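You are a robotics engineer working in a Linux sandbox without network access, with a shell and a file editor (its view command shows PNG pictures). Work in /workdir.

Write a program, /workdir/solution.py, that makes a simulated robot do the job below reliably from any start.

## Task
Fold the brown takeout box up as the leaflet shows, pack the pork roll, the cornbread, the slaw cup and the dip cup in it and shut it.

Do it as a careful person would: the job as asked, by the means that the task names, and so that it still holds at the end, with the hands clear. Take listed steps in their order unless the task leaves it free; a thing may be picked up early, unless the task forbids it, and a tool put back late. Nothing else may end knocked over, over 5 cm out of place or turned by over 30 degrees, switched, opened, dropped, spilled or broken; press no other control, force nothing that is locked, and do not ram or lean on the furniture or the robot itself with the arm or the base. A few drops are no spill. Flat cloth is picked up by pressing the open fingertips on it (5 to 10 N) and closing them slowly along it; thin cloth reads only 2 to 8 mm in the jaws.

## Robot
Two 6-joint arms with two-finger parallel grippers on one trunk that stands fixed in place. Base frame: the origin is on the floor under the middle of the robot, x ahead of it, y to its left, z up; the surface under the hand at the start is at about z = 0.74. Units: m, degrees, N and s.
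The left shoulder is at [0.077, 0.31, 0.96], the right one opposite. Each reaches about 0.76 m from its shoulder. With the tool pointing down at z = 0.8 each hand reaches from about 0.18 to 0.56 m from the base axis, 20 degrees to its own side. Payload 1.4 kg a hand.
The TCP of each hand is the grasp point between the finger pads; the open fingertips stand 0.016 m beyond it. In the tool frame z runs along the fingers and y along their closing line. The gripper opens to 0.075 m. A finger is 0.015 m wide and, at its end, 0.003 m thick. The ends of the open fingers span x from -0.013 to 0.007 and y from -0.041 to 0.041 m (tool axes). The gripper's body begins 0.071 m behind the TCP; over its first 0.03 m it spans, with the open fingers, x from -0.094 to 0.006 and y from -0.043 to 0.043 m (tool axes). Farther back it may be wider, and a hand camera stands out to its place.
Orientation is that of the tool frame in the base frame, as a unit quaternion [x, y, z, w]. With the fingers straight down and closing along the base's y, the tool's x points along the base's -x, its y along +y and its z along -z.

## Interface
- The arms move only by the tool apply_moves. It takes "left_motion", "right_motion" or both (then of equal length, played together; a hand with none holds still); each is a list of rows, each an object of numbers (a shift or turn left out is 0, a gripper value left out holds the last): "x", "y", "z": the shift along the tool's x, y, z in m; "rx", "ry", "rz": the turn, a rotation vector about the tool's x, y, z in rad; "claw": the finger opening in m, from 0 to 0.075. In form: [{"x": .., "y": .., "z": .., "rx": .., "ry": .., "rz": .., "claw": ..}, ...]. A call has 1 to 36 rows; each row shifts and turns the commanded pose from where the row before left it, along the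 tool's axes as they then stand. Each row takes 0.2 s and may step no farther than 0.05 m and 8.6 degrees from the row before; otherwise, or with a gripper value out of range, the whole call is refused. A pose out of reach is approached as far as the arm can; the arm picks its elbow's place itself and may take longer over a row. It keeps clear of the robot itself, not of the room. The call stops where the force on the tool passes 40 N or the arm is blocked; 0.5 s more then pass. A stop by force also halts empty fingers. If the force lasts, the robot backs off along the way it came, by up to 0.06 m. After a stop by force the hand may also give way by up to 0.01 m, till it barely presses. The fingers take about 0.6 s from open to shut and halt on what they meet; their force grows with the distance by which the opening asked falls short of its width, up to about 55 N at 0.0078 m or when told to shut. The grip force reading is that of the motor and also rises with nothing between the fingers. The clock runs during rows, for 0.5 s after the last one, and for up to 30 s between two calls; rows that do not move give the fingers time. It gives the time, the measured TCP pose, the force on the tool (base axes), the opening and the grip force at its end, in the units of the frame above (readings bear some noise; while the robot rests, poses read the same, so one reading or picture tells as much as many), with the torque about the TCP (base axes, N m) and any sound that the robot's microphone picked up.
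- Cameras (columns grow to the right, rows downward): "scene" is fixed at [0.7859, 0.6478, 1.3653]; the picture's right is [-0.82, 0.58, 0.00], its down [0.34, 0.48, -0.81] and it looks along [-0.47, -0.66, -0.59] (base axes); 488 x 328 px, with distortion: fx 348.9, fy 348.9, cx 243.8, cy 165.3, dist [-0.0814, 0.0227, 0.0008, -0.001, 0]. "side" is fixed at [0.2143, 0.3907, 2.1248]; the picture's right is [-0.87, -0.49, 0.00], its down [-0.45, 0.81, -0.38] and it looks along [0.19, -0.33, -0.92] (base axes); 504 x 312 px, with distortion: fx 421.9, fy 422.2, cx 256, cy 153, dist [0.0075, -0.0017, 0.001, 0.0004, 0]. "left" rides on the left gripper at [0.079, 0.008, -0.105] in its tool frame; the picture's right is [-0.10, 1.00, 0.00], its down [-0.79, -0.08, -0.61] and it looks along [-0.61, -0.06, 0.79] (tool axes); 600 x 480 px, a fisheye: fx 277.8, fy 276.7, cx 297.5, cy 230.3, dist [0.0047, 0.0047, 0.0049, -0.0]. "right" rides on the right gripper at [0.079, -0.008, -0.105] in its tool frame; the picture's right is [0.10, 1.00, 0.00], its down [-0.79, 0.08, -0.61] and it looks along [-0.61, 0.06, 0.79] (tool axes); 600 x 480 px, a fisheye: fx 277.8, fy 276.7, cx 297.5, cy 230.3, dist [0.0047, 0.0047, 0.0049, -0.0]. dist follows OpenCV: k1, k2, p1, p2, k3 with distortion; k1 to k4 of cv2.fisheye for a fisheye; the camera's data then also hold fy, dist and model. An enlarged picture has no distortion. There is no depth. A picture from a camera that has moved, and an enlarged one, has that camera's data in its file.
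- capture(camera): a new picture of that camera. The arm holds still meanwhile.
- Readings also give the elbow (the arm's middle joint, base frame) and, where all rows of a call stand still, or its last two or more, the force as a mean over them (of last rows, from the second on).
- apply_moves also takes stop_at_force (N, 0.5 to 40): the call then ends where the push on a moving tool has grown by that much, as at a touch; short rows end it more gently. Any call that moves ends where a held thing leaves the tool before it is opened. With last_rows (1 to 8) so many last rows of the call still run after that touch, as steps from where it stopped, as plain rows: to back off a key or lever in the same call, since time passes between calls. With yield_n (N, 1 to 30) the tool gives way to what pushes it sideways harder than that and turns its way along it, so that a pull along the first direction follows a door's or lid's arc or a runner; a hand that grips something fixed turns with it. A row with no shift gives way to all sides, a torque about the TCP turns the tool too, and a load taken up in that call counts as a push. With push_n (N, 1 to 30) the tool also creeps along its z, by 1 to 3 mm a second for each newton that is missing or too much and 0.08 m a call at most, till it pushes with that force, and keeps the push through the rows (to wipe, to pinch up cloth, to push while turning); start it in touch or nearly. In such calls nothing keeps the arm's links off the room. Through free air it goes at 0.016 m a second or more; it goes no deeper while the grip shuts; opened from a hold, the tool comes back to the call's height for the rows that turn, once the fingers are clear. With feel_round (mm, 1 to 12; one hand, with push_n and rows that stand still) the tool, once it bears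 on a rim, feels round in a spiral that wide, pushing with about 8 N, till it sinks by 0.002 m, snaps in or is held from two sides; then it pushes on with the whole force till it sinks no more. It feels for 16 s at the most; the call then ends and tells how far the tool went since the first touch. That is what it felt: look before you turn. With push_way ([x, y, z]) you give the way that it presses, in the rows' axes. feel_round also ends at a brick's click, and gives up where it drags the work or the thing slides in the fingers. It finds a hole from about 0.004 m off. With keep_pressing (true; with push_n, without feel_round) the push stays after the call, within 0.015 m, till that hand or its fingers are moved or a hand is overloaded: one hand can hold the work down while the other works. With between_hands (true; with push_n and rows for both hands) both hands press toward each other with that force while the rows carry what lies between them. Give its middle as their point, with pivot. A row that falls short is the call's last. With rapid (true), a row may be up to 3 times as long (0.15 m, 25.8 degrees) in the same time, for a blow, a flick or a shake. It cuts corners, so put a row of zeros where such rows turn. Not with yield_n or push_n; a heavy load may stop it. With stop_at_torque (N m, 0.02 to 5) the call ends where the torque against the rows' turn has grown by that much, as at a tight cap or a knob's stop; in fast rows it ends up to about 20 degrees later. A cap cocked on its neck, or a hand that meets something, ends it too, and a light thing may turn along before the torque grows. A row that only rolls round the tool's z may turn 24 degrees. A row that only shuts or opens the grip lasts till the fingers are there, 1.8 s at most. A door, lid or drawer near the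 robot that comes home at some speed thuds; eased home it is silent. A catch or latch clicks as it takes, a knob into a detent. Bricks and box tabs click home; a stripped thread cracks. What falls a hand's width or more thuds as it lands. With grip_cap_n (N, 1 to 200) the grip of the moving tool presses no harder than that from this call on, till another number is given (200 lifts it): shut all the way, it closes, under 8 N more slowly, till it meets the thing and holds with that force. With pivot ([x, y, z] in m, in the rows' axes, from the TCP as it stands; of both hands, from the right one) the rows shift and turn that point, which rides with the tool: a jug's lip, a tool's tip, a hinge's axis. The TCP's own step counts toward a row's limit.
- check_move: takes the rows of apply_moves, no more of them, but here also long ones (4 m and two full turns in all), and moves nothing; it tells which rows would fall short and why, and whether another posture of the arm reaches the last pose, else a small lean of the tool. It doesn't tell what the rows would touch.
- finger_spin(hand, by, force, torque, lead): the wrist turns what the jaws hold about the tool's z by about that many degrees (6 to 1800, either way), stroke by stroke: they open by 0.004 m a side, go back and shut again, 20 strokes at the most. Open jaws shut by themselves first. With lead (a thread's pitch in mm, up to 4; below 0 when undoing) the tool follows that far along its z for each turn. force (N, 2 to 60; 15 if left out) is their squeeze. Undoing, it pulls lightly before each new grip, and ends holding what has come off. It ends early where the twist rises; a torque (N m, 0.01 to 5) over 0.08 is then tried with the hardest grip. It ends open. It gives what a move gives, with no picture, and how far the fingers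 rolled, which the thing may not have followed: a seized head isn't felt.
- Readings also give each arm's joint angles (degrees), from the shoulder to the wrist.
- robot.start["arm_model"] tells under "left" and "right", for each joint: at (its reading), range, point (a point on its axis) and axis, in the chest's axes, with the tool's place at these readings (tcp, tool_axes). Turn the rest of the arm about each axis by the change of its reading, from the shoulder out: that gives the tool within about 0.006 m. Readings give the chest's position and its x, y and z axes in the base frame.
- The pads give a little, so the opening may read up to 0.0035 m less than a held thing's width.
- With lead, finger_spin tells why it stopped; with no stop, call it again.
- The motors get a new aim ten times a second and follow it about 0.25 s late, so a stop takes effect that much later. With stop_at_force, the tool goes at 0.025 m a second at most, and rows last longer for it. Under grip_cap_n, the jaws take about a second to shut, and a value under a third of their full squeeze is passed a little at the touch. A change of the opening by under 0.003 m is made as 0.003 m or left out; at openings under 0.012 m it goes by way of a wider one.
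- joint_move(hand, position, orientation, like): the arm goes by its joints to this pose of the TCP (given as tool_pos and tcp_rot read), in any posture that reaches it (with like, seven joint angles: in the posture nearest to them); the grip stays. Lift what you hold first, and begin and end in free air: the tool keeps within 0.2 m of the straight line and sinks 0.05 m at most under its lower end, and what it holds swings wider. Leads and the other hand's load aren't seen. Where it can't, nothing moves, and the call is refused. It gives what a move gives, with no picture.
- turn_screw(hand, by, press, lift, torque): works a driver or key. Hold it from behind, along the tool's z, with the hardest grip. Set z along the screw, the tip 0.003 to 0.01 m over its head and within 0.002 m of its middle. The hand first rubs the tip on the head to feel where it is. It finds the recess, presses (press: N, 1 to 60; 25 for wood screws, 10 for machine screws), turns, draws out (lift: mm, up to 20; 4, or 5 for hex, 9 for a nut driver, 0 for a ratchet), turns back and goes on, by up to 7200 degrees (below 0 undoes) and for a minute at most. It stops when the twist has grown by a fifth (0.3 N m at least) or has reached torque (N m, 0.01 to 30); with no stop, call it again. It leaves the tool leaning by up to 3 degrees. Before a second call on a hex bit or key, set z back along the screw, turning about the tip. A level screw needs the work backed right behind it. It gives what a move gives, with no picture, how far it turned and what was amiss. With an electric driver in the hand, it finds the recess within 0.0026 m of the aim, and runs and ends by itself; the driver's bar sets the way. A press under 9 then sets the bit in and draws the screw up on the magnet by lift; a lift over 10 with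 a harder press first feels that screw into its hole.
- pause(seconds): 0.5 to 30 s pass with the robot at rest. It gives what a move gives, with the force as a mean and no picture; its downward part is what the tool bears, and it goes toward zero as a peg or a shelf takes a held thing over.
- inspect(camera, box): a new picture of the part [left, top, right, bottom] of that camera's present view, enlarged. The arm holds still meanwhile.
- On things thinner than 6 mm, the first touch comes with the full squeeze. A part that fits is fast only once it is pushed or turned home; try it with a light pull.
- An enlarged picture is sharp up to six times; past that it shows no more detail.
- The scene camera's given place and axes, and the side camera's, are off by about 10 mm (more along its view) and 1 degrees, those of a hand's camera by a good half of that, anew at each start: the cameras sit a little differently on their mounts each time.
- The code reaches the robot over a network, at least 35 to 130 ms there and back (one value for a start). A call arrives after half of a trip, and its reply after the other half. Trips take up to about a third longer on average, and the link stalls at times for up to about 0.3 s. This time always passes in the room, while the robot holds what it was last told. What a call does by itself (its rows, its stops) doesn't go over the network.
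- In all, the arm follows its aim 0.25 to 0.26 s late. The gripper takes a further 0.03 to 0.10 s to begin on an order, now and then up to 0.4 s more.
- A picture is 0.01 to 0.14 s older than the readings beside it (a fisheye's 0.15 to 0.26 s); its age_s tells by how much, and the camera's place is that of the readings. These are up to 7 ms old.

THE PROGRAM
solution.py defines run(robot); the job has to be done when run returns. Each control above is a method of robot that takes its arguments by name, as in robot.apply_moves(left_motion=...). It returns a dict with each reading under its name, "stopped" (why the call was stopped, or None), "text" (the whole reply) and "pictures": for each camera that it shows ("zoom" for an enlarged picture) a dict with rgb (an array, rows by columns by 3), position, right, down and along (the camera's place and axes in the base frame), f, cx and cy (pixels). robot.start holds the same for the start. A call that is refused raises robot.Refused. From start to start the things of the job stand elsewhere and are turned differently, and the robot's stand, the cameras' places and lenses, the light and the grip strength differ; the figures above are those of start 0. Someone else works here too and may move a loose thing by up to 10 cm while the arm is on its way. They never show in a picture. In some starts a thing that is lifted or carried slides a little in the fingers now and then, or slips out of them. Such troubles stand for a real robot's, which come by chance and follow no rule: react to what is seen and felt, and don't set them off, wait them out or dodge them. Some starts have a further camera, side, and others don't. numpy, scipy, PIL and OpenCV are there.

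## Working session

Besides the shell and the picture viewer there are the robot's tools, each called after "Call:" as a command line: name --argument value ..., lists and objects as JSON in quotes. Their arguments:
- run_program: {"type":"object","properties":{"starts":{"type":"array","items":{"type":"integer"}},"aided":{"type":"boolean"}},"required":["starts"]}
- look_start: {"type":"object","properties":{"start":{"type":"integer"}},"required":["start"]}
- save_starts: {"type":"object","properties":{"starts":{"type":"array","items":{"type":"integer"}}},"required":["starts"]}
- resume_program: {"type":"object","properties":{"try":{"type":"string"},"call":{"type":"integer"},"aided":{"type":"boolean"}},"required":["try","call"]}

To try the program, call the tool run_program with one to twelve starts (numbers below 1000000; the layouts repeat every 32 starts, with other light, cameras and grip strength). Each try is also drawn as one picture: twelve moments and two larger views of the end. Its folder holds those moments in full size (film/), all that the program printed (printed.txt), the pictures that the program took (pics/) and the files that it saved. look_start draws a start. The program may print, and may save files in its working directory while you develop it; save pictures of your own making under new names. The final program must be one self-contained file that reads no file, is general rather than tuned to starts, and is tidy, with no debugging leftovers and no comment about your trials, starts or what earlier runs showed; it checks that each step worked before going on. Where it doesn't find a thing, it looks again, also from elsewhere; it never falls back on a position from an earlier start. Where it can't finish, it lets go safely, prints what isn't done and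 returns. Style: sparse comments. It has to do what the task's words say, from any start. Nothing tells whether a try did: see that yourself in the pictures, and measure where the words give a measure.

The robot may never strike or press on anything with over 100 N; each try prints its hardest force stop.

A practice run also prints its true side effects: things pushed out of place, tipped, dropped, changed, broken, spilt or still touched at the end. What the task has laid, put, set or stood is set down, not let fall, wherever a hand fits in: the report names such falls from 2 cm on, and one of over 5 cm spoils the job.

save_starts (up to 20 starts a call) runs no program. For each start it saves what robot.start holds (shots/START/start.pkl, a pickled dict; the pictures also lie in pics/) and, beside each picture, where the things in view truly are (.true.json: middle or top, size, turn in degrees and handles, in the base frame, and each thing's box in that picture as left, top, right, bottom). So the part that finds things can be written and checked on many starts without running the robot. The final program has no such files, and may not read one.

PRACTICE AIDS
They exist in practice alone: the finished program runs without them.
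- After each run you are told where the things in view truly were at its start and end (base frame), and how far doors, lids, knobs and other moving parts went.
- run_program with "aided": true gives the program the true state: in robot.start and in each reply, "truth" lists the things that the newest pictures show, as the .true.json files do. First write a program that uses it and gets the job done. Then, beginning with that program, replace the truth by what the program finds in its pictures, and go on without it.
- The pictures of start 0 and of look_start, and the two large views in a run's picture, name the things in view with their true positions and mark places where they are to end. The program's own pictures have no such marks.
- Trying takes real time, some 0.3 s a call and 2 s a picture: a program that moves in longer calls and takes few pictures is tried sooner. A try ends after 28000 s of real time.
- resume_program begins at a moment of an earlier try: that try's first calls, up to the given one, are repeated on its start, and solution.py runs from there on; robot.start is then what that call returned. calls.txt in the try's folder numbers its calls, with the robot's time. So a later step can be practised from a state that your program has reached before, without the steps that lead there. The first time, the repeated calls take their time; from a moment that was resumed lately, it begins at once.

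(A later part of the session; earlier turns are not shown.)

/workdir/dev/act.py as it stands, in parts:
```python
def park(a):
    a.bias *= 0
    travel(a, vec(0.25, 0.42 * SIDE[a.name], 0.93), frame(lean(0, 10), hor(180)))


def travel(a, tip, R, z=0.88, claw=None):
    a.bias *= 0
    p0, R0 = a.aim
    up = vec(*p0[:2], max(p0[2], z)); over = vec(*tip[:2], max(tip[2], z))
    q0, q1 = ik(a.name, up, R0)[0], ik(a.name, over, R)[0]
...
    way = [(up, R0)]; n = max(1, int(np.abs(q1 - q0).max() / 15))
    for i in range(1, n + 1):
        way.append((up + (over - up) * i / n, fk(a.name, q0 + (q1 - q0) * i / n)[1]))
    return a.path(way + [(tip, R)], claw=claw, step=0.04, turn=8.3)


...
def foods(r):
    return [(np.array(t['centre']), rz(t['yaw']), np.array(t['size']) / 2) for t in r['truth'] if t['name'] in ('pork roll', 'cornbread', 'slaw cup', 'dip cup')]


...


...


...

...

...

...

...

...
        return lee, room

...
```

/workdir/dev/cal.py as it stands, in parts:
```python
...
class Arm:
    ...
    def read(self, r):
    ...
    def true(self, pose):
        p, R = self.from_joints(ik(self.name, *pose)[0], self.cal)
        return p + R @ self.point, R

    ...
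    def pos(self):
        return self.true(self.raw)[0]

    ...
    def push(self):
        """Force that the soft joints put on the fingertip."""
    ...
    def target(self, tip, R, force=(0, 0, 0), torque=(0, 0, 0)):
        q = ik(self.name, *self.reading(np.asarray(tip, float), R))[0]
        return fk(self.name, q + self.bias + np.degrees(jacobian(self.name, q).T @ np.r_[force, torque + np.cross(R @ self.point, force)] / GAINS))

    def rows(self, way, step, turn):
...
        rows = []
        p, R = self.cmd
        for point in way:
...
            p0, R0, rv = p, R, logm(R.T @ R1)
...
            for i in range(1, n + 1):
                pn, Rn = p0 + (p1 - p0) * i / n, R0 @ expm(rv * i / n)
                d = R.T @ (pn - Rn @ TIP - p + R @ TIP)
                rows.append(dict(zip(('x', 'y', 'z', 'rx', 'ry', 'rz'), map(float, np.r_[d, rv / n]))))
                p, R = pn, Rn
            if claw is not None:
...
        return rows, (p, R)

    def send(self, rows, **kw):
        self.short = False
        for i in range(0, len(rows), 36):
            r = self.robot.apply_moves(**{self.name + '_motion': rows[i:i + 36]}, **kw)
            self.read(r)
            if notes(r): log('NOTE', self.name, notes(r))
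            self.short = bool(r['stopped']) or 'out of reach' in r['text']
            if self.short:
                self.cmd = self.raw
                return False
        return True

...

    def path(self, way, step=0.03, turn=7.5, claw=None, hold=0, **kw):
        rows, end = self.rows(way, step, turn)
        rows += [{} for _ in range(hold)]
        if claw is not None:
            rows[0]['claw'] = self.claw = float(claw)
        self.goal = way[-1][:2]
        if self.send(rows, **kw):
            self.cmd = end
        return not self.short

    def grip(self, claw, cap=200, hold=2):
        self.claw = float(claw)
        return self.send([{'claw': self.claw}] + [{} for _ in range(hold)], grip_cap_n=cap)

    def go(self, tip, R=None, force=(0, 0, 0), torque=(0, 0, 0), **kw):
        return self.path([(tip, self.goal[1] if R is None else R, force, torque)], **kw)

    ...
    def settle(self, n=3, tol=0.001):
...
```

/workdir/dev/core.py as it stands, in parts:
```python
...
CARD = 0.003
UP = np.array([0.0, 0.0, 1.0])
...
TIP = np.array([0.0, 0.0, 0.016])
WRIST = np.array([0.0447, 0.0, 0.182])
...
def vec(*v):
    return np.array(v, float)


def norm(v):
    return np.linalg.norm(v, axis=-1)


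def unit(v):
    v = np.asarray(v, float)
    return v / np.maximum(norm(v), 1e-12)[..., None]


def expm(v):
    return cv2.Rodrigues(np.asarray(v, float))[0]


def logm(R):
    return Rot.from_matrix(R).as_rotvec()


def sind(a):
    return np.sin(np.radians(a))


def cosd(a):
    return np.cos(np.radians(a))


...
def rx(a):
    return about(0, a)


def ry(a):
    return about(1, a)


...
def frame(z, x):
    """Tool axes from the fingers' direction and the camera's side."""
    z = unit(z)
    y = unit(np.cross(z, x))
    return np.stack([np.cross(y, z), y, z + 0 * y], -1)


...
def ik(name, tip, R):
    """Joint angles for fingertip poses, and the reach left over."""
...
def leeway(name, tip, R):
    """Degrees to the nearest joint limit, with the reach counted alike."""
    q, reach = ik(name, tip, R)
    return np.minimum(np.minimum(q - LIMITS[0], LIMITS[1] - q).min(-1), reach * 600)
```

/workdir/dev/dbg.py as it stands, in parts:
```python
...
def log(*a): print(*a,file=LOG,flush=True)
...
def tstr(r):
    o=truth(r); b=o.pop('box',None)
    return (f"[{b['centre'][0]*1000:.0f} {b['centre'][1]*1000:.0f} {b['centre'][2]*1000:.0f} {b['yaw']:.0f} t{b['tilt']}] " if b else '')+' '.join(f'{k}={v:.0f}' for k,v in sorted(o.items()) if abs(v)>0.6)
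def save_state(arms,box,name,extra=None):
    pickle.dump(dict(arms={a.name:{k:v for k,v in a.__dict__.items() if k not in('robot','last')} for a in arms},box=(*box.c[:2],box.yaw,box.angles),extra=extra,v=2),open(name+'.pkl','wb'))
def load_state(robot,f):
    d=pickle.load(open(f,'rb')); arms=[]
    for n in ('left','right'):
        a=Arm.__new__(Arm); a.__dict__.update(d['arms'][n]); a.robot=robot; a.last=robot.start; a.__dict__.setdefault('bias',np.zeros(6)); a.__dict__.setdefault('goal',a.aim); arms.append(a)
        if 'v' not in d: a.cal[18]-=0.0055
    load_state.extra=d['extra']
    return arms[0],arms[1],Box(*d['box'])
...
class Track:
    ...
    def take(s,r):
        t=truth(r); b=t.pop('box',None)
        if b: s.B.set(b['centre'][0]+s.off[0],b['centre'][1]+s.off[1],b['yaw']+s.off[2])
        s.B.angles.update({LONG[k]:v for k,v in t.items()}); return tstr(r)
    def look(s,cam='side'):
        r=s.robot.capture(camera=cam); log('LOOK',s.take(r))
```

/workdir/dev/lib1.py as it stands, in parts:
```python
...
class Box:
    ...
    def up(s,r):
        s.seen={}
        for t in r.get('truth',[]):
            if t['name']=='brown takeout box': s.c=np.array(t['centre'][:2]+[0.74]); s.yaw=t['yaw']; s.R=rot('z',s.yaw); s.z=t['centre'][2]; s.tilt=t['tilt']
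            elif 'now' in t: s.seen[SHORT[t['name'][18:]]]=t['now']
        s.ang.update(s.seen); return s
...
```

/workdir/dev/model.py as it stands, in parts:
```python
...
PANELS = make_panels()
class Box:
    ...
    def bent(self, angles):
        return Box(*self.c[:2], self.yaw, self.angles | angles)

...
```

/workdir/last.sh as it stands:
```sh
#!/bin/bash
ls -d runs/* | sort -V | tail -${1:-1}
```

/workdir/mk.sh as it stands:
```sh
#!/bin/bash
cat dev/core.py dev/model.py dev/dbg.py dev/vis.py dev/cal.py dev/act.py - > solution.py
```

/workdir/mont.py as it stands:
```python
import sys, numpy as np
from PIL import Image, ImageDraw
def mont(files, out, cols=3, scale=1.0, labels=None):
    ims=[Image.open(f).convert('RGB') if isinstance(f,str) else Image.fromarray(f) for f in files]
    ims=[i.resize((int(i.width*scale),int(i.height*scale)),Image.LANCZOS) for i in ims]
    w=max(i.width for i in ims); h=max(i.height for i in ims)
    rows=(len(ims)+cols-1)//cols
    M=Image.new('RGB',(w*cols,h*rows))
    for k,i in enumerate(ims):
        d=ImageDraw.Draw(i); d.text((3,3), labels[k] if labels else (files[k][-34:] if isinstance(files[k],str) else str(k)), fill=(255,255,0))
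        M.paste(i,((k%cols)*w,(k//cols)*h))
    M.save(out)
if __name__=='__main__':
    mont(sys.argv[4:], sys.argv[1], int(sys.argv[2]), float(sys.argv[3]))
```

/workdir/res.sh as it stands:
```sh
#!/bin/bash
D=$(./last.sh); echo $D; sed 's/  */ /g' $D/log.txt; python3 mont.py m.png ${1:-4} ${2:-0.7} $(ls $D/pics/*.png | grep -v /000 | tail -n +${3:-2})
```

```bash
cd /workdir
python3 - <<'E'
s=open('/workdir/dev/cal.py').read()
i=s.index('    def rows(self'); j=s.index('    def send(')
s=s[:i]+'''    def rows(self, way, step, turn):
        """Rows through waypoints (tip, axes[, force, torque, claw, least rows]); None keeps the last."""
        rows = []
        p, R = self.cmd
        for point in way:
            tip, axes, force, torque, claw, least = tuple(point) + (None, None, ZERO, ZERO, None, 1)[len(point):]
            p1, R1 = self.target(tip, axes, force, torque)
            p0, R0, rv = p, R, logm(R.T @ R1)
            shift = norm(p1 - R1 @ TIP - p0 + R0 @ TIP)
            n = max(least, int(np.ceil(max(shift / step, np.degrees(norm(rv)) / turn))))
            for i in range(1, n + 1):
                pn, Rn = p0 + (p1 - p0) * i / n, R0 @ expm(rv * i / n)
                d = R.T @ (pn - Rn @ TIP - p + R @ TIP)
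                rows.append(dict(zip(('x', 'y', 'z', 'rx', 'ry', 'rz'), map(float, np.r_[d, rv / n]))))
                p, R = pn, Rn
            if claw is not None:
                rows[-n]['claw'] = self.claw = float(claw)
        return rows, (p, R)

'''+s[j:]
s=s.replace('''    def path(self,''','''    def bearable(self, point):
        """The share of a waypoint's load under which the tool still counts as following."""
        tip, R, force, torque = point[:4]
        lag = norm(self.target(tip, R, force, torque)[0] - self.target(tip, R)[0])
        return min(1.0, 0.09 / max(lag, 1e-6))

    def path(self,''')
open('/workdir/dev/cal.py','w').write(s)
s=open('/workdir/dev/core.py').read()
s=s.replace("UP = np.array([0.0, 0.0, 1.0])\n","UP = np.array([0.0, 0.0, 1.0])\nZERO = np.zeros(3)\n")
open('/workdir/dev/core.py','w').write(s)
s=open('/workdir/dev/act.py').read()
s=s.replace('''    way = [(up, R0)]; n''','''    if min(leeway(a.name, up, R0), leeway(a.name, over, R)) < 3 and z > 0.83:
        return travel(a, tip, R, z - 0.015, claw)
    way = [(up, R0)]; n''')
s+='''

WIDE = 0.075


def span(name):
    _, hinge, out, outline = PANELS[name]
    return ((outline - hinge) @ out).max()


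class Pinch:
    """One finger stands inside the crease while the other takes the panel's edge and rolls it up."""

    def __init__(self, box, name, along, pitch, flip, top=34, behind=0.03):
        O, self.M = box.bent({name: 0}).hinge(name)
        self.box, self.name, self.pitch, self.flip, self.top = box, name, pitch, flip, top
        self.angle, self.length = box.angles[name], span(name)
        self.behind = min(WIDE - 0.005 - self.length * cosd(self.angle), behind)
        self.foot = O + self.M @ vec(-self.behind, along, CARD / 2)

    def axes(self, roll):
        return self.M @ ry(-roll) @ rx(self.pitch) @ frame(-UP, vec(0, self.flip, 0))

    def point(self, roll, width, lift=0.0, down=0.0, inward=0.0, share=0.0, twist=0.0):
        R = self.axes(roll)
        across = self.M @ ry(-roll) @ vec(width / 2 + 0.001, 0, 0)
        corner = R[:, 0] * (0.005 if self.pitch * self.flip < 0 else -0.006) * min(1, abs(self.pitch) / 5)
        force = self.M @ vec(-inward, 0, -down)
        torque = np.cross(corner + across * (2 * share - 1), force) - self.M[:, 1] * twist
        return self.foot + UP * lift + across - corner, R, force, torque

    def width(self, start, roll):
        return max(0.016, start - roll * 0.0001 * (1 + self.angle / 12))

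    def rate(self, hand, things):
        lee, room = 99, 1
        for roll, width, lift in ((-3, WIDE, 0.06), (-3, WIDE, 0), (self.top / 2, 0.06, 0), (self.top, 0.05, 0), (self.top, WIDE, 0)):
            tip, R = self.point(roll, width, lift)[:2]
            a, b, _ = rate(hand, R[None], [(tip, self.box, (self.name,))], width, things)
            lee, room = min(lee, a[0]), min(room, b[0])
        return lee, room

    def run(self, a, N=22, H=6, cap=8, share=0.15):
        over = self.point(-3, WIDE, 0.02 + self.length * sind(self.angle))[:2]
        if norm(over[0] - a.pos) > 0.07 or norm(logm(over[1] @ a.goal[1].T)) > 0.3:
            travel(a, *over, claw=WIDE)
        a.go(*self.point(-3, WIDE, 0.007)[:2], claw=WIDE)
        a.settle()
        a.go(*self.point(-3, WIDE, -0.002)[:2], step=0.005)
        k = a.bearable(self.point(-3, WIDE, 0, N, H, share))
        a.path([self.point(-3, WIDE, 0, N * k, 0, share) + (None, 2), self.point(-3, WIDE - 0.005, 0, N * k, H * k, share) + (0, 4)], step=0.045, turn=8, grip_cap_n=cap)
        w = a.width; s = f'k={k:.2f} close w={w * 1000:.1f} {(a.pos - self.point(-3, w)[0]) @ self.M * 1000} ' + tstr(a.last)
        way = [self.point(roll, self.width(w, roll), 0, N, H, 0, 0.2) for roll in np.linspace(3, self.top, 6)]
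        way += [self.point(self.top, self.width(w, self.top), 0, N, H, 0, 0.2), self.point(self.top, WIDE, 0, N / 2) + (WIDE, 3), self.point(self.top / 2, WIDE, 0.01), self.point(0, WIDE, 0.065)]
        a.path(way, step=0.045, turn=8.3); log(self.name, s, 'end', tstr(a.last))


def plan_pinch(hand, box, name, things, alongs=(0,), **kw):
    best = None
    for along in alongs:
        for flip in (1, -1):
            for pitch in range(-40, 41, 10):
                p = Pinch(box, name, along, pitch, flip, **kw)
                lee, room = p.rate(hand, things)
                score = min(lee / 15, room / 0.012, 1) - abs(pitch) / 200
                if best is None or score > best[0]:
                    best = score, p, lee, room
    log('plan', name, 'score %.2f' % best[0], best[1].pitch, best[1].flip, 'lee %.0f room %.0f' % (best[2], best[3] * 1000))
    return best[1]
'''
open('/workdir/dev/act.py','w').write(s)
E
./mk.sh <<'E'
def run(robot):
    L,R,B=load_state(robot,'/workdir/runs/025_start17/cal.pkl')
    T=Track(robot,B,[B.c[0]-0.412,B.c[1]+0.213,B.yaw-175]); r=robot.capture(camera='side'); things=foods(r)
    for name in ('near wing','flap','far wing'):
        plan_pinch('right',B,name,things).run(R); T.look('right')
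    for name in ('near','far'):
        for k in range(5):
            if B.angles[name]>62: break
            plan_pinch('right',B,name,things).run(R,cap=8 if k==0 else 7); T.look('right')
    park(R); T.look('scene')
    save_state([L,R],B,'s',T.off)
E
```

```text
(no output)
```

Call:
resume_program --try "025_start17" --call 41 --aided true

```text
start 17: the program ran to its end; ended at 241 s after 101 calls; force stops 1, the hardest at 40 N; side effects: none; picture: runs/032_start17/film.png
truly, at the start (base frame, m): brown takeout box middle [0.412, -0.213, 0.741], turned 175.0 degrees; pork roll middle [0.495, 0.037, 0.759], turned -2.0 degrees; brown takeout box inside top [0.412, -0.215, 0.743], turned 175.0 degrees; cornbread middle [0.349, 0.072, 0.757], turned 54.0 degrees; slaw cup middle [0.577, 0.185, 0.76], turned -172.0 degrees; dip cup middle [0.459, 0.211, 0.756], turned 15.0 degrees; brown takeout box right side middle [0.285, -0.203, 0.741], turned to 0.0 degrees (shut 90.0, open 0.0); brown takeout box right front ear middle [0.294, -0.086, 0.741], turned to -0.0 degrees (shut 90.0, open 0.0); brown takeout box front wall middle [0.422, -0.095, 0.741], turned to -0.0 degrees (shut 90.0, open 0.0); brown takeout box wall top middle [0.424, -0.066, 0.741], turned to -0.0 degrees (shut 90.0, open 0.0); brown takeout box right back ear middle [0.275, -0.32, 0.741], turned to 0.0 degrees (shut 90.0, open 0.0); brown takeout box inner wall middle [0.426, -0.036, 0.741], turned to -0.0 degrees (shut 90.0, open 0.0); brown takeout box back wall middle [0.403, -0.331, 0.741], turned to -0.0 degrees (shut 90.0, open 0.0); brown takeout box left side middle [0.54, -0.223, 0.741], turned to 0.0 degrees (shut 90.0, open 0.0); brown takeout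 box left front ear middle [0.549, -0.106, 0.741], turned to -0.0 degrees (shut 90.0, open 0.0); brown takeout box right lid wing middle [0.276, -0.438, 0.741], turned to 0.0 degrees (shut 90.0, open 0.0)
truly, at the end (base frame, m): brown takeout box middle [0.425, -0.215, 0.741], turned 175.0 degrees; pork roll middle [0.495, 0.037, 0.759], turned -2.0 degrees; brown takeout box inside top [0.425, -0.217, 0.743], turned 175.0 degrees; cornbread middle [0.349, 0.072, 0.757], turned 54.0 degrees; slaw cup middle [0.577, 0.185, 0.76], turned -172.0 degrees; dip cup middle [0.459, 0.211, 0.756], turned 15.0 degrees; brown takeout box right lid wing middle [0.286, -0.438, 0.742], turned to 0.4 degrees (shut 90.0, open 0.0); brown takeout box right back ear middle [0.287, -0.32, 0.742], turned to 0.3 degrees (shut 90.0, open 0.0); brown takeout box lid middle [0.404, -0.446, 0.742], turned to -0.0 degrees (shut 90.0, open 0.0); brown takeout box back wall middle [0.414, -0.333, 0.742], turned to 0.0 degrees (shut 90.0, open 0.0); brown takeout box lid flap middle [0.394, -0.554, 0.742], turned to 0.2 degrees (shut 90.0, open 0.0); brown takeout box right side middle [0.298, -0.203, 0.742], turned to 0.1 degrees (shut 90.0, open 0.0); brown takeout box left lid wing middle [0.519, -0.46, 0.748], turned to 19.0 degrees (shut 90.0, open 0.0); brown takeout box left back ear middle [0.533, -0.344, 0.761], turned to 0.2 degrees (shut 90.0, open 0.0); brown takeout box right front ear middle [0.309, -0.086, 0.742], turned to 0.3 degrees (shut 90.0, open 0.0); brown takeout box left side middle [0.544, -0.227, 0.761], turned to 47.7 degrees (shut 90.0, open 0.0)
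truly, parts that move: brown takeout box right side turns from 90 (shut) to 0 (open) degrees: 0 at the start, 0 to 1.3 on the way, 0.1 at the end; brown takeout box right front ear turns from 90 (shut) to 0 (open) degrees: -0 at the start, -0 to 0.3 on the way, 0.3 at the end; brown takeout box front wall turns from 90 (shut) to 0 (open) degrees: -0 at the start, -0 to 0.2 on the way, 0.1 at the end; brown takeout box wall top turns from 90 (shut) to 0 (open) degrees: -0 at the start, -0 to -0 on the way, -0 at the end; brown takeout box right back ear turns from 90 (shut) to 0 (open) degrees: 0 at the start, 0 to 0.3 on the way, 0.3 at the end; brown takeout box inner wall turns from 90 (shut) to 0 (open) degrees: -0 at the start, -0 to -0 on the way, -0 at the end; brown takeout box back wall turns from 90 (shut) to 0 (open) degrees: -0 at the start, -0.1 to 0.1 on the way, 0 at the end; brown takeout box left side turns from 90 (shut) to 0 (open) degrees: 0 at the start, 0 to 47.7 on the way, 47.7 at the end
```

```bash
cd /workdir && ./res.sh 5 0.5 | cut -c1-220 | head -70; tail -1 $(./last.sh)/calls.txt; tail -5 $(./last.sh)/printed.txt
```

```text
runs/032_start17
plan near wing score 1.00 0 -1 lee 17 room 26
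near wing k=1.00 close w=69.7 [4.5 2.1 0.5] [411 -213 742 175 t0] end [411 -213 742 175 t0] 
LOOK [411 -213 742 175 t0] 
plan flap score 1.00 0 -1 lee 29 room 26
NOTE right stopped in row 4 (right hand): the force on the tool passed its limit at 40 N (the readings are from after the stop); the commanded pose is now the measured one
flap k=1.00 close w=71.7 [-0.8 -3.1 3.9] [411 -212 742 175 t0] end [411 -212 741 175 t0] 
LOOK [411 -212 741 175 t0] 
plan far wing score 1.00 0 1 lee 17 room 26
NOTE right right hand out of reach, approached as far as the arm can: row 14 (row 14: joint 4 at its end (1 is at the shoulder); short by 0.014 m and 8.0 degrees)
far wing k=1.00 close w=61.9 [ 2.2 -0.3 -0.5] [411 -212 742 175 t0] end [411 -212 742 175 t0] lw=19
LOOK [411 -212 742 175 t0] lw=19
plan near score 1.00 0 1 lee 19 room 26
NOTE right right hand out of reach, approached as far as the arm can: row 2 (row 2: joint 4 at its end (1 is at the shoulder); short by 0.02 m and 0.0 degrees)
near k=1.00 close w=64.1 [ 7.7 -4.9 0.3] [409 -212 741 175 t0] end [416 -212 741 175 t0] rs=1
LOOK [416 -212 741 175 t0] rs=1
plan near score 1.00 0 1 lee 18 room 26
near k=1.00 close w=66.1 [ 7.9 -1.2 0.4] [415 -211 741 175 t0] rs=1 end [415 -211 741 175 t0] rs=1
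LOOK [415 -211 741 175 t0] rs=1
plan near score 1.00 0 1 lee 18 room 26
near k=1.00 close w=64.4 [ 8. -2.4 0.1] [414 -211 741 175 t0] rs=1 end [420 -216 741 175 t0] rs=1
LOOK [420 -216 741 175 t0] rs=1
plan near score 1.00 0 1 lee 18 room 26
near k=1.00 close w=51.8 [40.7 13.1 2.9] [419 -215 741 175 t0] end [421 -216 742 175 t0] 
LOOK [421 -216 742 175 t0] 
plan near score 1.00 0 1 lee 17 room 26
near k=1.00 close w=51.5 [46. 18.2 3.2] [419 -215 741 175 t0] end [420 -215 742 175 t0] 
LOOK [420 -215 742 175 t0] 
plan far score 1.00 0 1 lee 16 room 26
NOTE right right hand out of reach, approached as far as the arm can: row 24 (row 24: joint 4 at its end (1 is at the shoulder); short by 0.01 m and 6.0 degrees)
far k=0.90 close w=66.9 [ 0.9 -1.8 -0.2] [422 -215 741 175 t0] lw=19 end [422 -215 741 175 t0] ls=3 lw=19
LOOK [422 -215 741 175 t0] ls=3 lw=19
plan far score 1.00 0 1 lee 15 room 26
far k=0.90 close w=69.2 [-1.6 -0.9 0.3] [423 -215 741 175 t0] ls=3 lw=19 end [419 -215 742 175 t0] ls=19 lw=19
LOOK [419 -215 742 175 t0] ls=19 lw=19
plan far score 1.00 0 1 lee 18 room 26
far k=0.91 close w=66.6 [ 0.2 -0.2 -0.1] [420 -216 741 175 t0] ls=19 lw=19 end [420 -215 741 175 t0] ls=31 lw=19
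LOOK [420 -215 741 175 t0] ls=31 lw=19
plan far score 1.00 0 1 lee 19 room 26
far k=0.91 close w=66.4 [ 1.8 -0.7 0.7] [423 -216 741 175 t0] ls=31 lw=19 end [422 -215 741 175 t0] ls=39 lw=19
LOOK [422 -215 741 175 t0] ls=39 lw=19
plan far score 1.00 0 1 lee 19 room 26
far k=0.92 close w=64.4 [ 2.5 -0.7 -0.5] [426 -216 741 175 t0] ls=40 lw=19 end [425 -215 741 175 t0] ls=48 lw=19
LOOK [425 -215 741 175 t0] ls=48 lw=19
LOOK [425 -215 741 175 t0] ls=48 lw=19
142 241.4 s capture
```

```bash
cd /workdir && ./mk.sh <<'E'
def st(tag,p,a):
    c,Q=a.true(a.raw); w=a.width; s=np.sign(Q[:,1]@p.M[:,0]); d=Q[:,1]*s*(w/2+0.001)
    O=p.foot+p.M@vec(p.behind,0,-0.003)
    f=lambda v:'(%.1f %.1f %.1f)'%tuple((v-O)@p.M*1000)
    log(tag,'A',f(c-d),'B',f(c+d),'phi %.1f'%np.degrees(np.arcsin(unit(d)[2])),'w %.1f'%(w*1e3),'push',a.push@p.M,'F',a.force@p.M,'bias',a.bias,tstr(a.last))
def run(robot):
    L,R,B=load_state(robot,'/workdir/runs/025_start17/cal.pkl')
    T=Track(robot,B,[B.c[0]-0.412,B.c[1]+0.213,B.yaw-175]); r=robot.capture(camera='side'); things=foods(r); a=R
    for phi in (-3,-2,-1,0):
        p=Pinch(B,'near',0,0,1); N,H=22,6
        if phi==-3: travel(a,*p.point(phi,WIDE,0.03)[:2],claw=WIDE)
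        a.go(*p.point(phi,WIDE,0.007)[:2],claw=WIDE); a.settle(); st(f'{phi} over',p,a)
        a.go(*p.point(phi,WIDE,-0.002)[:2],step=0.005); st('touch',p,a)
        a.path([p.point(phi,WIDE,0,N,0,0)+(None,2)],step=0.045,turn=8); st('press',p,a)
        a.path([p.point(phi,WIDE-0.005,0,N,H,0)+(None,2)],step=0.045,turn=8); st('H',p,a)
        a.grip(0,8,3); st('close',p,a); w=a.width
        for roll in (3,10):
            a.path([p.point(roll,w,0,N,H,0,0.2)],step=0.045,turn=8); st(f'roll{roll}',p,a)
        a.path([p.point(10,WIDE,0,N/2)+(WIDE,3),p.point(0,WIDE,0.03)]); T.take(a.last)
E
```

```text
(no output)
```

Call:
resume_program --try "025_start17" --call 41 --aided true

```text
start 17: the program ran to its end; ended at 143 s after 45 calls; force stops 0; side effects: none; picture: runs/033_start17/film.png
truly, at the start (base frame, m): brown takeout box middle [0.412, -0.213, 0.741], turned 175.0 degrees; pork roll middle [0.495, 0.037, 0.759], turned -2.0 degrees; brown takeout box inside top [0.412, -0.215, 0.743], turned 175.0 degrees; cornbread middle [0.349, 0.072, 0.757], turned 54.0 degrees; slaw cup middle [0.577, 0.185, 0.76], turned -172.0 degrees; dip cup middle [0.459, 0.211, 0.756], turned 15.0 degrees; brown takeout box right side middle [0.285, -0.203, 0.741], turned to 0.0 degrees (shut 90.0, open 0.0); brown takeout box right front ear middle [0.294, -0.086, 0.741], turned to -0.0 degrees (shut 90.0, open 0.0); brown takeout box front wall middle [0.422, -0.095, 0.741], turned to -0.0 degrees (shut 90.0, open 0.0); brown takeout box wall top middle [0.424, -0.066, 0.741], turned to -0.0 degrees (shut 90.0, open 0.0); brown takeout box right back ear middle [0.275, -0.32, 0.741], turned to 0.0 degrees (shut 90.0, open 0.0); brown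 takeout box inner wall middle [0.426, -0.036, 0.741], turned to -0.0 degrees (shut 90.0, open 0.0); brown takeout box back wall middle [0.403, -0.331, 0.741], turned to -0.0 degrees (shut 90.0, open 0.0); brown takeout box left side middle [0.54, -0.223, 0.741], turned to 0.0 degrees (shut 90.0, open 0.0); brown takeout box left front ear middle [0.549, -0.106, 0.741], turned to -0.0 degrees (shut 90.0, open 0.0); brown takeout box right lid wing middle [0.276, -0.438, 0.741], turned to 0.0 degrees (shut 90.0, open 0.0)
truly, at the end (base frame, m): brown takeout box middle [0.415, -0.213, 0.741], turned 176.0 degrees; pork roll middle [0.495, 0.037, 0.759], turned -2.0 degrees; brown takeout box inside top [0.415, -0.215, 0.743], turned 176.0 degrees; cornbread middle [0.349, 0.072, 0.757], turned 54.0 degrees; slaw cup middle [0.577, 0.185, 0.76], turned -172.0 degrees; dip cup middle [0.459, 0.211, 0.756], turned 15.0 degrees; brown takeout box right side middle [0.287, -0.204, 0.742], turned to 0.1 degrees (shut 90.0, open 0.0); brown takeout box right back ear middle [0.278, -0.321, 0.742], turned to 0.7 degrees (shut 90.0, open 0.0); brown takeout box right front ear middle [0.296, -0.086, 0.742], turned to 0.1 degrees (shut 90.0, open 0.0); brown takeout box back wall middle [0.406, -0.331, 0.742], turned to 0.0 degrees (shut 90.0, open 0.0); brown takeout box front wall middle [0.424, -0.095, 0.742], turned to 0.1 degrees (shut 90.0, open 0.0); brown takeout box wall top middle [0.426, -0.066, 0.742], turned to -0.0 degrees (shut 90.0, open 0.0); brown takeout box inner wall middle [0.428, -0.036, 0.742], turned to -0.0 degrees (shut 90.0, open 0.0); brown takeout box right lid wing middle [0.279, -0.438, 0.742], turned to 0.1 degrees (shut 90.0, open 0.0);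 brown takeout box left side middle [0.543, -0.223, 0.742], turned to 0.0 degrees (shut 90.0, open 0.0); brown takeout box lid middle [0.397, -0.444, 0.742], turned to -0.0 degrees (shut 90.0, open 0.0)
truly, parts that move: brown takeout box right side turns from 90 (shut) to 0 (open) degrees: 0 at the start, 0 to 14.7 on the way, 0.1 at the end; brown takeout box right front ear turns from 90 (shut) to 0 (open) degrees: -0 at the start, -0 to 0.1 on the way, 0.1 at the end; brown takeout box front wall turns from 90 (shut) to 0 (open) degrees: -0 at the start, -0 to 0.1 on the way, 0.1 at the end; brown takeout box wall top turns from 90 (shut) to 0 (open) degrees: -0 at the start, -0 to -0 on the way, -0 at the end; brown takeout box right back ear turns from 90 (shut) to 0 (open) degrees: 0 at the start, 0 to 0.7 on the way, 0.7 at the end; brown takeout box inner wall turns from 90 (shut) to 0 (open) degrees: -0 at the start, -0 to -0 on the way, -0 at the end; brown takeout box back wall turns from 90 (shut) to 0 (open) degrees: -0 at the start, -0 to 0.1 on the way, 0 at the end; brown takeout box left side turns from 90 (shut) to 0 (open) degrees: 0 at the start, 0 to 0 on the way, 0 at the end
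```

```bash
cd /workdir && cat $(./last.sh)/log.txt | sed 's/  */ /g' | cut -c1-220; tail -3 $(./last.sh)/printed.txt
```

```text
-3 over A (-17.4 -0.6 9.4) B (59.5 -0.4 5.3) phi -3.1 w 75.0 push [ 0.1 -0.1 0.6] F [-0. 0.3 0.6] bias [ 0.3 1.1 0.4 -1.4 -1. 0.2] [412 -213 741 175 t0] 
touch A (-18.7 -1.8 4.6) B (58.2 -1.5 0.4) phi -3.1 w 75.0 push [-0.4 0.7 -3.8] F [-0.5 -0.6 6.4] bias [ 0.3 1.1 0.4 -1.4 -1. 0.2] [412 -213 741 175 t0] 
press A (-14.9 -1.3 3.4) B (61.5 -0.2 0.7) phi -2.0 w 74.5 push [ 2.9 -0. -23.6] F [-3.2 1.9 27. ] bias [ 0.3 1.1 0.4 -1.4 -1. 0.2] [412 -213 741 175 t0] 
H A (-18.0 -3.8 3.6) B (58.9 -2.8 0.4) phi -2.4 w 75.0 push [ -3.3 0.2 -23.4] F [ 3. 0.7 26.7] bias [ 0.3 1.1 0.4 -1.4 -1. 0.2] [412 -213 741 175 t0] 
close A (-12.6 -3.8 2.8) B (58.6 -2.7 0.4) phi -1.9 w 69.2 push [ -3.5 0.4 -23.5] F [ 2.8 0.4 26.6] bias [ 0.3 1.1 0.4 -1.4 -1. 0.2] [411 -213 741 176 t0] 
roll3 A (-12.9 -3.3 2.8) B (38.4 -2.4 3.5) phi 0.8 w 49.3 push [ -1.7 -0.8 -19.7] F [ 7.7 0.5 23.6] bias [ 0.3 1.1 0.4 -1.4 -1. 0.2] [411 -213 741 176 t0] 
roll10 A (-13.2 -4.0 2.5) B (24.3 -3.1 6.5) phi 6.1 w 35.8 push [ -1.7 -1.1 -17.9] F [ 5.5 0.6 19.3] bias [ 0.3 1.1 0.4 -1.4 -1. 0.2] [411 -213 741 176 t0] 
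-2 over A (-16.2 1.0 8.6) B (60.3 1.0 6.1) phi -1.9 w 74.5 push [ 0.1 -0.4 1.2] F [1.7 1.2 0.8] bias [ 0.1 1. -0.1 -0.2 -0.4 0.9] [412 -213 741 175 t0] 
touch A (-16.8 0.4 3.4) B (59.6 0.0 0.6) phi -2.1 w 74.5 push [-0.2 0.3 -2.5] F [-0.7 0.8 2.1] bias [ 0.1 1. -0.1 -0.2 -0.4 0.9] [412 -213 741 175 t0] 
press A (-14.9 0.6 2.9) B (61.6 0.5 1.1) phi -1.3 w 74.5 push [ 3.1 -0.3 -22.7] F [-1.3 1.7 24.2] bias [ 0.1 1. -0.1 -0.2 -0.4 0.9] [412 -213 741 175 t0] 
H A (-16.9 -0.6 2.5) B (59.0 -1.1 0.5) phi -1.5 w 73.9 push [ -3.1 -0.2 -22.2] F [ 9.3 1.4 24.2] bias [ 0.1 1. -0.1 -0.2 -0.4 0.9] [412 -213 741 175 t0] 
close A (-15.3 -0.6 2.6) B (53.6 -0.9 0.4) phi -1.8 w 66.9 push [ -2.9 -0.3 -22. ] F [ 6.2 1.7 23. ] bias [ 0.1 1. -0.1 -0.2 -0.4 0.9] [411 -213 741 176 t0] 
roll3 A (-15.9 -0.8 2.6) B (53.0 -0.9 5.5) phi 2.4 w 66.9 push [ -2.3 -0.4 -21.2] F [ 9.7 1.1 23.4] bias [ 0.1 1. -0.1 -0.2 -0.4 0.9] [411 -213 741 176 t0] rs=5
roll10 A (-17.0 -1.5 2.6) B (50.2 -1.6 13.7) phi 9.4 w 66.1 push [ -2.5 -0.3 -21.2] F [ 9.2 0.3 23.8] bias [ 0.1 1. -0.1 -0.2 -0.4 0.9] [411 -213 741 176 t0] rs=15
-1 over A (-17.0 -0.2 8.3) B (60.0 0.1 6.9) phi -1.0 w 75.0 push [ 0.2 -0.2 1.8] F [-0.7 0.7 0.3] bias [ 0.3 0.8 0.6 -1.3 -1. -0.1] [412 -213 741 176 t0] 
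touch A (-18.1 -1.0 3.2) B (58.9 -0.8 1.6) phi -1.2 w 75.0 push [-0.1 0.4 -1.9] F [0.6 0.2 4.1] bias [ 0.3 0.8 0.6 -1.3 -1. -0.1] [412 -213 741 176 t0] 
press A (-15.0 -0.5 2.2) B (61.8 0.0 1.0) phi -0.9 w 74.8 push [ 3.2 -0.4 -21.2] F [ 0.1 0.6 26.3] bias [ 0.3 0.8 0.6 -1.3 -1. -0.1] [412 -213 741 176 t0] 
H A (-17.8 -2.0 2.6) B (58.4 -1.7 0.7) phi -1.5 w 74.2 push [ -3. -0.2 -21.1] F [10.7 0.9 24.2] bias [ 0.3 0.8 0.6 -1.3 -1. -0.1] [412 -213 741 176 t0] 
close A (-17.0 -2.3 2.7) B (52.8 -1.5 0.4) phi -1.9 w 67.8 push [ -2.8 -0.4 -20.6] F [ 7.5 -0.4 26. ] bias [ 0.3 0.8 0.6 -1.3 -1. -0.1] [412 -213 741 176 t0] 
roll3 A (-17.3 -2.5 2.4) B (52.4 -1.8 4.5) phi 1.7 w 67.8 push [ -2.2 -0.5 -20.2] F [10.7 -0.4 25.5] bias [ 0.3 0.8 0.6 -1.3 -1. -0.1] [412 -213 741 176 t0] rs=5
roll10 A (-18.5 -3.0 2.2) B (49.9 -2.3 12.8) phi 8.8 w 67.2 push [ -2.4 -0.3 -20.6] F [ 9.3 -0.2 25.2] bias [ 0.3 0.8 0.6 -1.3 -1. -0.1] [412 -213 741 176 t0] rs=14
0 over A (-16.0 0.2 9.3) B (61.0 0.3 9.3) phi 0.0 w 75.0 push [-0. -0.1 0.7] F [-0.7 -0.4 0. ] bias [ 0. 0.7 -0. -0.2 -0.8 0.9] [412 -213 741 176 t0] 
touch A (-17.7 0.1 3.2) B (59.3 -0.1 3.0) phi -0.1 w 75.0 push [-0.1 0.3 -1.9] F [ 2.9 -0. 0.5] bias [ 0. 0.7 -0. -0.2 -0.8 0.9] [412 -213 741 176 t0] 
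press A (-16.0 -0.9 3.1) B (61.0 -0.9 3.4) phi 0.3 w 75.0 push [ 3.2 -0.2 -22.4] F [ 0.5 0.4 23. ] bias [ 0. 0.7 -0. -0.2 -0.8 0.9] [412 -213 741 176 t0] 
H A (-17.9 -2.5 2.4) B (58.3 -2.7 2.4) phi -0.0 w 74.2 push [ -3.1 -0.1 -21.7] F [ 9. 1.7 25.7] bias [ 0. 0.7 -0. -0.2 -0.8 0.9] [413 -213 741 176 t0] 
close A (-17.8 -2.3 2.6) B (51.4 -2.5 1.8) phi -0.7 w 67.2 push [ -2.8 -0.4 -21. ] F [ 6.7 0.6 22.4] bias [ 0. 0.7 -0. -0.2 -0.8 0.9] [413 -213 741 176 t0] 
roll3 A (-18.0 -2.3 2.4) B (51.2 -2.4 4.5) phi 1.7 w 67.2 push [ -2.2 -0.5 -20.4] F [ 9.3 0.5 22.3] bias [ 0. 0.7 -0. -0.2 -0.8 0.9] [413 -213 741 176 t0] rs=3
roll10 A (-18.7 -2.6 2.5) B (49.2 -2.7 12.3) phi 8.2 w 66.6 push [ -2.5 -0.3 -20.3] F [11.3 0.3 22.4] bias [ 0. 0.7 -0. -0.2 -0.8 0.9] [413 -213 741 176 t0] rs=12
```

```bash
cd /workdir
python3 - <<'E'
s=open('/workdir/dev/act.py').read()
i=s.index('    def run(self, a, N'); 
s=s[:i]+s[i:].replace('self.point(-3,','self.point(-1,').replace('share=0.15','share=0.0')
open('/workdir/dev/act.py','w').write(s)
E
./mk.sh <<'E'
def run(robot):
    L,R,B=load_state(robot,'/workdir/runs/025_start17/cal.pkl')
    T=Track(robot,B,[B.c[0]-0.412,B.c[1]+0.213,B.yaw-175]); r=robot.capture(camera='side'); things=foods(r)
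    for name in ('near','far'):
        for k in range(7):
            if B.angles[name]>66: break
            plan_pinch('right',B,name,things,top=40).run(R,cap=8,N=20); T.look('right')
    park(R); T.look('scene')
    save_state([L,R],B,'s',T.off)
E
```

```text
(no output)
```

Call:
resume_program --try "025_start17" --call 41 --aided true

```text
start 17: the program ran to its end; ended at 240 s after 117 calls; force stops 9, the hardest at 40 N; side effects: none; picture: runs/034_start17/film.png
truly, at the start (base frame, m): brown takeout box middle [0.412, -0.213, 0.741], turned 175.0 degrees; pork roll middle [0.495, 0.037, 0.759], turned -2.0 degrees; brown takeout box inside top [0.412, -0.215, 0.743], turned 175.0 degrees; cornbread middle [0.349, 0.072, 0.757], turned 54.0 degrees; slaw cup middle [0.577, 0.185, 0.76], turned -172.0 degrees; dip cup middle [0.459, 0.211, 0.756], turned 15.0 degrees; brown takeout box right side middle [0.285, -0.203, 0.741], turned to 0.0 degrees (shut 90.0, open 0.0); brown takeout box right front ear middle [0.294, -0.086, 0.741], turned to -0.0 degrees (shut 90.0, open 0.0); brown takeout box front wall middle [0.422, -0.095, 0.741], turned to -0.0 degrees (shut 90.0, open 0.0); brown takeout box wall top middle [0.424, -0.066, 0.741], turned to -0.0 degrees (shut 90.0, open 0.0); brown takeout box right back ear middle [0.275, -0.32, 0.741], turned to 0.0 degrees (shut 90.0, open 0.0); brown takeout box inner wall middle [0.426, -0.036, 0.741], turned to -0.0 degrees (shut 90.0, open 0.0); brown takeout box back wall middle [0.403, -0.331, 0.741], turned to -0.0 degrees (shut 90.0, open 0.0); brown takeout box left side middle [0.54, -0.223, 0.741], turned to 0.0 degrees (shut 90.0, open 0.0); brown takeout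 box left front ear middle [0.549, -0.106, 0.741], turned to -0.0 degrees (shut 90.0, open 0.0); brown takeout box right lid wing middle [0.276, -0.438, 0.741], turned to 0.0 degrees (shut 90.0, open 0.0)
truly, at the end (base frame, m): brown takeout box middle [0.427, -0.191, 0.741], turned 178.0 degrees; pork roll middle [0.495, 0.041, 0.759], turned -2.0 degrees; brown takeout box inside top [0.427, -0.193, 0.743], turned 178.0 degrees; cornbread middle [0.349, 0.072, 0.757], turned 54.0 degrees; slaw cup middle [0.577, 0.185, 0.76], turned -172.0 degrees; dip cup middle [0.459, 0.211, 0.756], turned 15.0 degrees; brown takeout box right lid wing middle [0.301, -0.421, 0.742], turned to 0.2 degrees (shut 90.0, open 0.0); brown takeout box right back ear middle [0.295, -0.304, 0.742], turned to 0.3 degrees (shut 90.0, open 0.0); brown takeout box lid middle [0.419, -0.422, 0.742], turned to -0.1 degrees (shut 90.0, open 0.0); brown takeout box back wall middle [0.423, -0.309, 0.742], turned to 0.0 degrees (shut 90.0, open 0.0); brown takeout box lid flap middle [0.415, -0.53, 0.742], turned to 0.0 degrees (shut 90.0, open 0.0); brown takeout box right side middle [0.299, -0.186, 0.742], turned to 0.3 degrees (shut 90.0, open 0.0); brown takeout box left lid wing middle [0.537, -0.43, 0.742], turned to 0.2 degrees (shut 90.0, open 0.0); brown takeout box left back ear middle [0.551, -0.313, 0.742], turned to 0.8 degrees (shut 90.0, open 0.0); brown takeout box right front ear middle [0.303, -0.069, 0.742], turned to 0.4 degrees (shut 90.0, open 0.0); brown takeout box left side middle [0.555, -0.195, 0.742], turned to 0.4 degrees (shut 90.0, open 0.0)
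truly, parts that move: brown takeout box right side turns from 90 (shut) to 0 (open) degrees: 0 at the start, 0 to 0.5 on the way, 0.3 at the end; brown takeout box right front ear turns from 90 (shut) to 0 (open) degrees: -0 at the start, -0 to 0.4 on the way, 0.4 at the end; brown takeout box front wall turns from 90 (shut) to 0 (open) degrees: -0 at the start, -0 to 0.6 on the way, 0.3 at the end; brown takeout box wall top turns from 90 (shut) to 0 (open) degrees: -0 at the start, -0.1 to -0 on the way, -0 at the end; brown takeout box right back ear turns from 90 (shut) to 0 (open) degrees: 0 at the start, 0 to 0.5 on the way, 0.3 at the end; brown takeout box inner wall turns from 90 (shut) to 0 (open) degrees: -0 at the start, -0.1 to -0 on the way, 0 at the end; brown takeout box back wall turns from 90 (shut) to 0 (open) degrees: -0 at the start, -0 to 0.2 on the way, 0 at the end; brown takeout box left side turns from 90 (shut) to 0 (open) degrees: 0 at the start, -0.1 to 0.7 on the way, 0.4 at the end
```

```bash
cd /workdir && ./res.sh 5 0.5 | grep -v LOOK | cut -c1-220 | head -70; tail -1 $(./last.sh)/calls.txt; tail -5 $(./last.sh)/printed.txt
```

```text
runs/034_start17
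plan near score 0.95 -10 -1 lee 16 room 18
NOTE right stopped in row 5 (right hand): the force on the tool passed its limit at 40 N (the readings are from after the stop); the commanded pose is now the measured one
near k=1.00 close w=67.8 [ 1.4 -2.1 0.6] [414 -213 742 175 t0] end [414 -213 741 175 t0] 
plan near score 0.95 -10 -1 lee 16 room 18
near k=1.00 close w=70.0 [-1.5 3.1 -1.1] [414 -213 741 175 t0] end [431 -211 741 175 t0] 
plan near score 0.90 -20 -1 lee 17 room 12
near k=1.00 close w=66.1 [ 2.6 2.6 -1.4] [431 -211 741 175 t0] end [441 -210 741 174 t0] 
plan near score 0.90 -20 -1 lee 16 room 12
NOTE right stopped in row 3 (right hand): the force on the tool passed its limit at 40 N (the readings are from after the stop); the commanded pose is now the measured one
near k=1.00 close w=68.6 [ 0.2 3.4 -1.2] [441 -210 741 174 t0] end [451 -209 741 174 t0] 
plan near score 0.85 -20 -1 lee 14 room 12
near k=1.00 close w=66.6 [-0.3 4.2 -1.4] [453 -210 741 174 t0] end [468 -210 742 174 t0] 
plan near score 0.61 -20 -1 lee 11 room 12
near k=1.00 close w=71.4 [-5.9 2.3 -1.3] [471 -211 741 174 t0] end [491 -212 741 173 t0] 
plan near score 0.31 -20 -1 lee 6 room 12
near k=1.00 close w=71.7 [-2.6 3.5 -1.4] [491 -212 741 173 t0] end [505 -212 741 172 t0] 
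plan far score -83.33 0 1 lee -32 room -1000
NOTE right stopped in row 10 (right hand): the arm was blocked; the commanded pose is now the measured one
NOTE right stopped in row 12 (right hand): the force on the tool passed its limit at 40 N (the readings are from after the stop); the commanded pose is now the measured one
far k=0.94 close w=50.4 [-51.6 -11.7 -16.4] [507 -212 741 172 t0] lfe=1 end [477 -212 741 173 t0] 
plan far score -83.33 0 1 lee -16 room -1000
NOTE right stopped in row 15 (right hand): the arm was blocked; the commanded pose is now the measured one
NOTE right stopped in row 1 (right hand): the arm was blocked; the commanded pose is now the measured one
NOTE right stopped in row 5 (right hand): the force on the tool passed its limit at 40 N (the readings are from after the stop); the commanded pose is now the measured one
far k=0.95 close w=35.0 [-14.2 -9.1 -3.2] [494 -209 741 173 t0] end [489 -205 742 173 t0] ls=1
plan far score -83.33 0 1 lee -28 room -1000
NOTE right stopped in row 1 (right hand): the arm was blocked; the commanded pose is now the measured one
NOTE right stopped in row 6 (right hand): the force on the tool passed its limit at 40 N (the readings are from after the stop); the commanded pose is now the measured one
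far k=0.94 close w=32.5 [-32.7 -11. -3.7] [494 -199 741 174 t0] end [486 -199 741 174 t0] 
plan far score -83.33 0 1 lee -22 room -1000
NOTE right stopped in row 6 (right hand): the arm was blocked (hand on something outside); the commanded pose is now the measured one
NOTE right stopped in row 10 (right hand): the force on the tool passed its limit at 40 N (the readings are from after the stop); the commanded pose is now the measured one
far k=0.94 close w=57.7 [-15.9 -4.6 24.5] [447 -195 742 176 t0] lbe=1 end [442 -192 742 176 t0] lbe=1 lfe=1 ls=1
plan far score 0.46 20 1 lee 8 room 12
NOTE right right hand out of reach, approached as far as the arm can: row 11 (row 11: joint 4 at its end (1 is at the shoulder); short by 0.003 m and 3.0 degrees)
NOTE right stopped in row 5 (right hand): the force on the tool passed its limit at 40 N (the readings are from after the stop); the commanded pose is now the measured one
far k=0.80 close w=58.5 [ 3.1 0.1 -0.3] [444 -190 741 178 t0] lbe=1 lfe=1 end [440 -190 741 178 t0] lbe=1 lfe=1
plan far score 0.44 20 1 lee 8 room 12
NOTE right stopped in row 4 (right hand): the force on the tool passed its limit at 40 N (the readings are from after the stop); the commanded pose is now the measured one
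far k=0.79 close w=59.9 [ 0.2 -3.4 0.2] [439 -190 741 178 t0] lbe=1 lfe=1 end [436 -190 741 178 t0] lbe=1 lfe=1
plan far score 0.60 20 1 lee 11 room 12
NOTE right stopped in row 6 (right hand): the force on the tool passed its limit at 40 N (the readings are from after the stop); the commanded pose is now the measured one
far k=0.80 close w=60.5 [ 2.2 -3.5 0.2] [435 -190 741 178 t0] lbe=1 lfe=1 end [427 -191 741 178 t0] lbe=1 lfe=1
158 239.9 s capture
```

```bash
cd /workdir && cat >> dev/dbg.py <<'E'
def st(tag,p,a):
    c,Q=a.true(a.raw); w=a.width; s=np.sign(Q[:,1]@p.M[:,0]); d=Q[:,1]*s*(w/2+0.001)
    O=p.foot+p.M@vec(p.behind,0,-0.003); c=c+Q[:,0]*(0.005 if Q[2,0]<0 else -0.006)
    f=lambda v:'(%.1f %.1f %.1f)'%tuple((v-O)@p.M*1000)
    log(tag,'A',f(c-d),'B',f(c+d),'phi %.1f'%np.degrees(np.arcsin(unit(d)[2])),'w %.1f'%(w*1e3),'F',(a.force@p.M).round(0),tstr(a.last))
E
./mk.sh <<'E'
def run(robot):
    L,R,B=load_state(robot,'/workdir/runs/025_start17/cal.pkl')
    T=Track(robot,B,[B.c[0]-0.412,B.c[1]+0.213,B.yaw-175]); r=robot.capture(camera='side'); things=foods(r); a=R; phi=-1.5
    for pitch,flip in ((15,1),(-15,1),(0,-1),(-15,-1),(15,-1)):
        p=Pinch(B,'near',0,pitch,flip); N,H=20,6
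        log(pitch,flip,ik('right',*p.point(phi,WIDE)[:2])[0])
        travel(a,*p.point(phi,WIDE,0.03)[:2],claw=WIDE,z=0.8 if a.pos[2]<0.85 else 0.88)
        a.go(*p.point(phi,WIDE,0.007)[:2],claw=WIDE); a.settle()
        a.go(*p.point(phi,WIDE,-0.002)[:2],step=0.005); st('touch',p,a)
        a.path([p.point(phi,WIDE,0,N,0,0)+(None,2),p.point(phi,WIDE-0.005,0,N,H,0)+(None,2)],step=0.045,turn=8); st('H',p,a)
        a.grip(0,8,3); st('close',p,a); w=a.width
        for roll in (3,9):
            a.path([p.point(roll,w,0,N,H,0,0.2)],step=0.045,turn=8); st(f'roll{roll}',p,a)
        a.path([p.point(3,a.width,0,3),p.point(0,WIDE,0.01)+(WIDE,2),p.point(0,WIDE,0.03)]); T.take(a.last)
E
```

```text
(no output)
```

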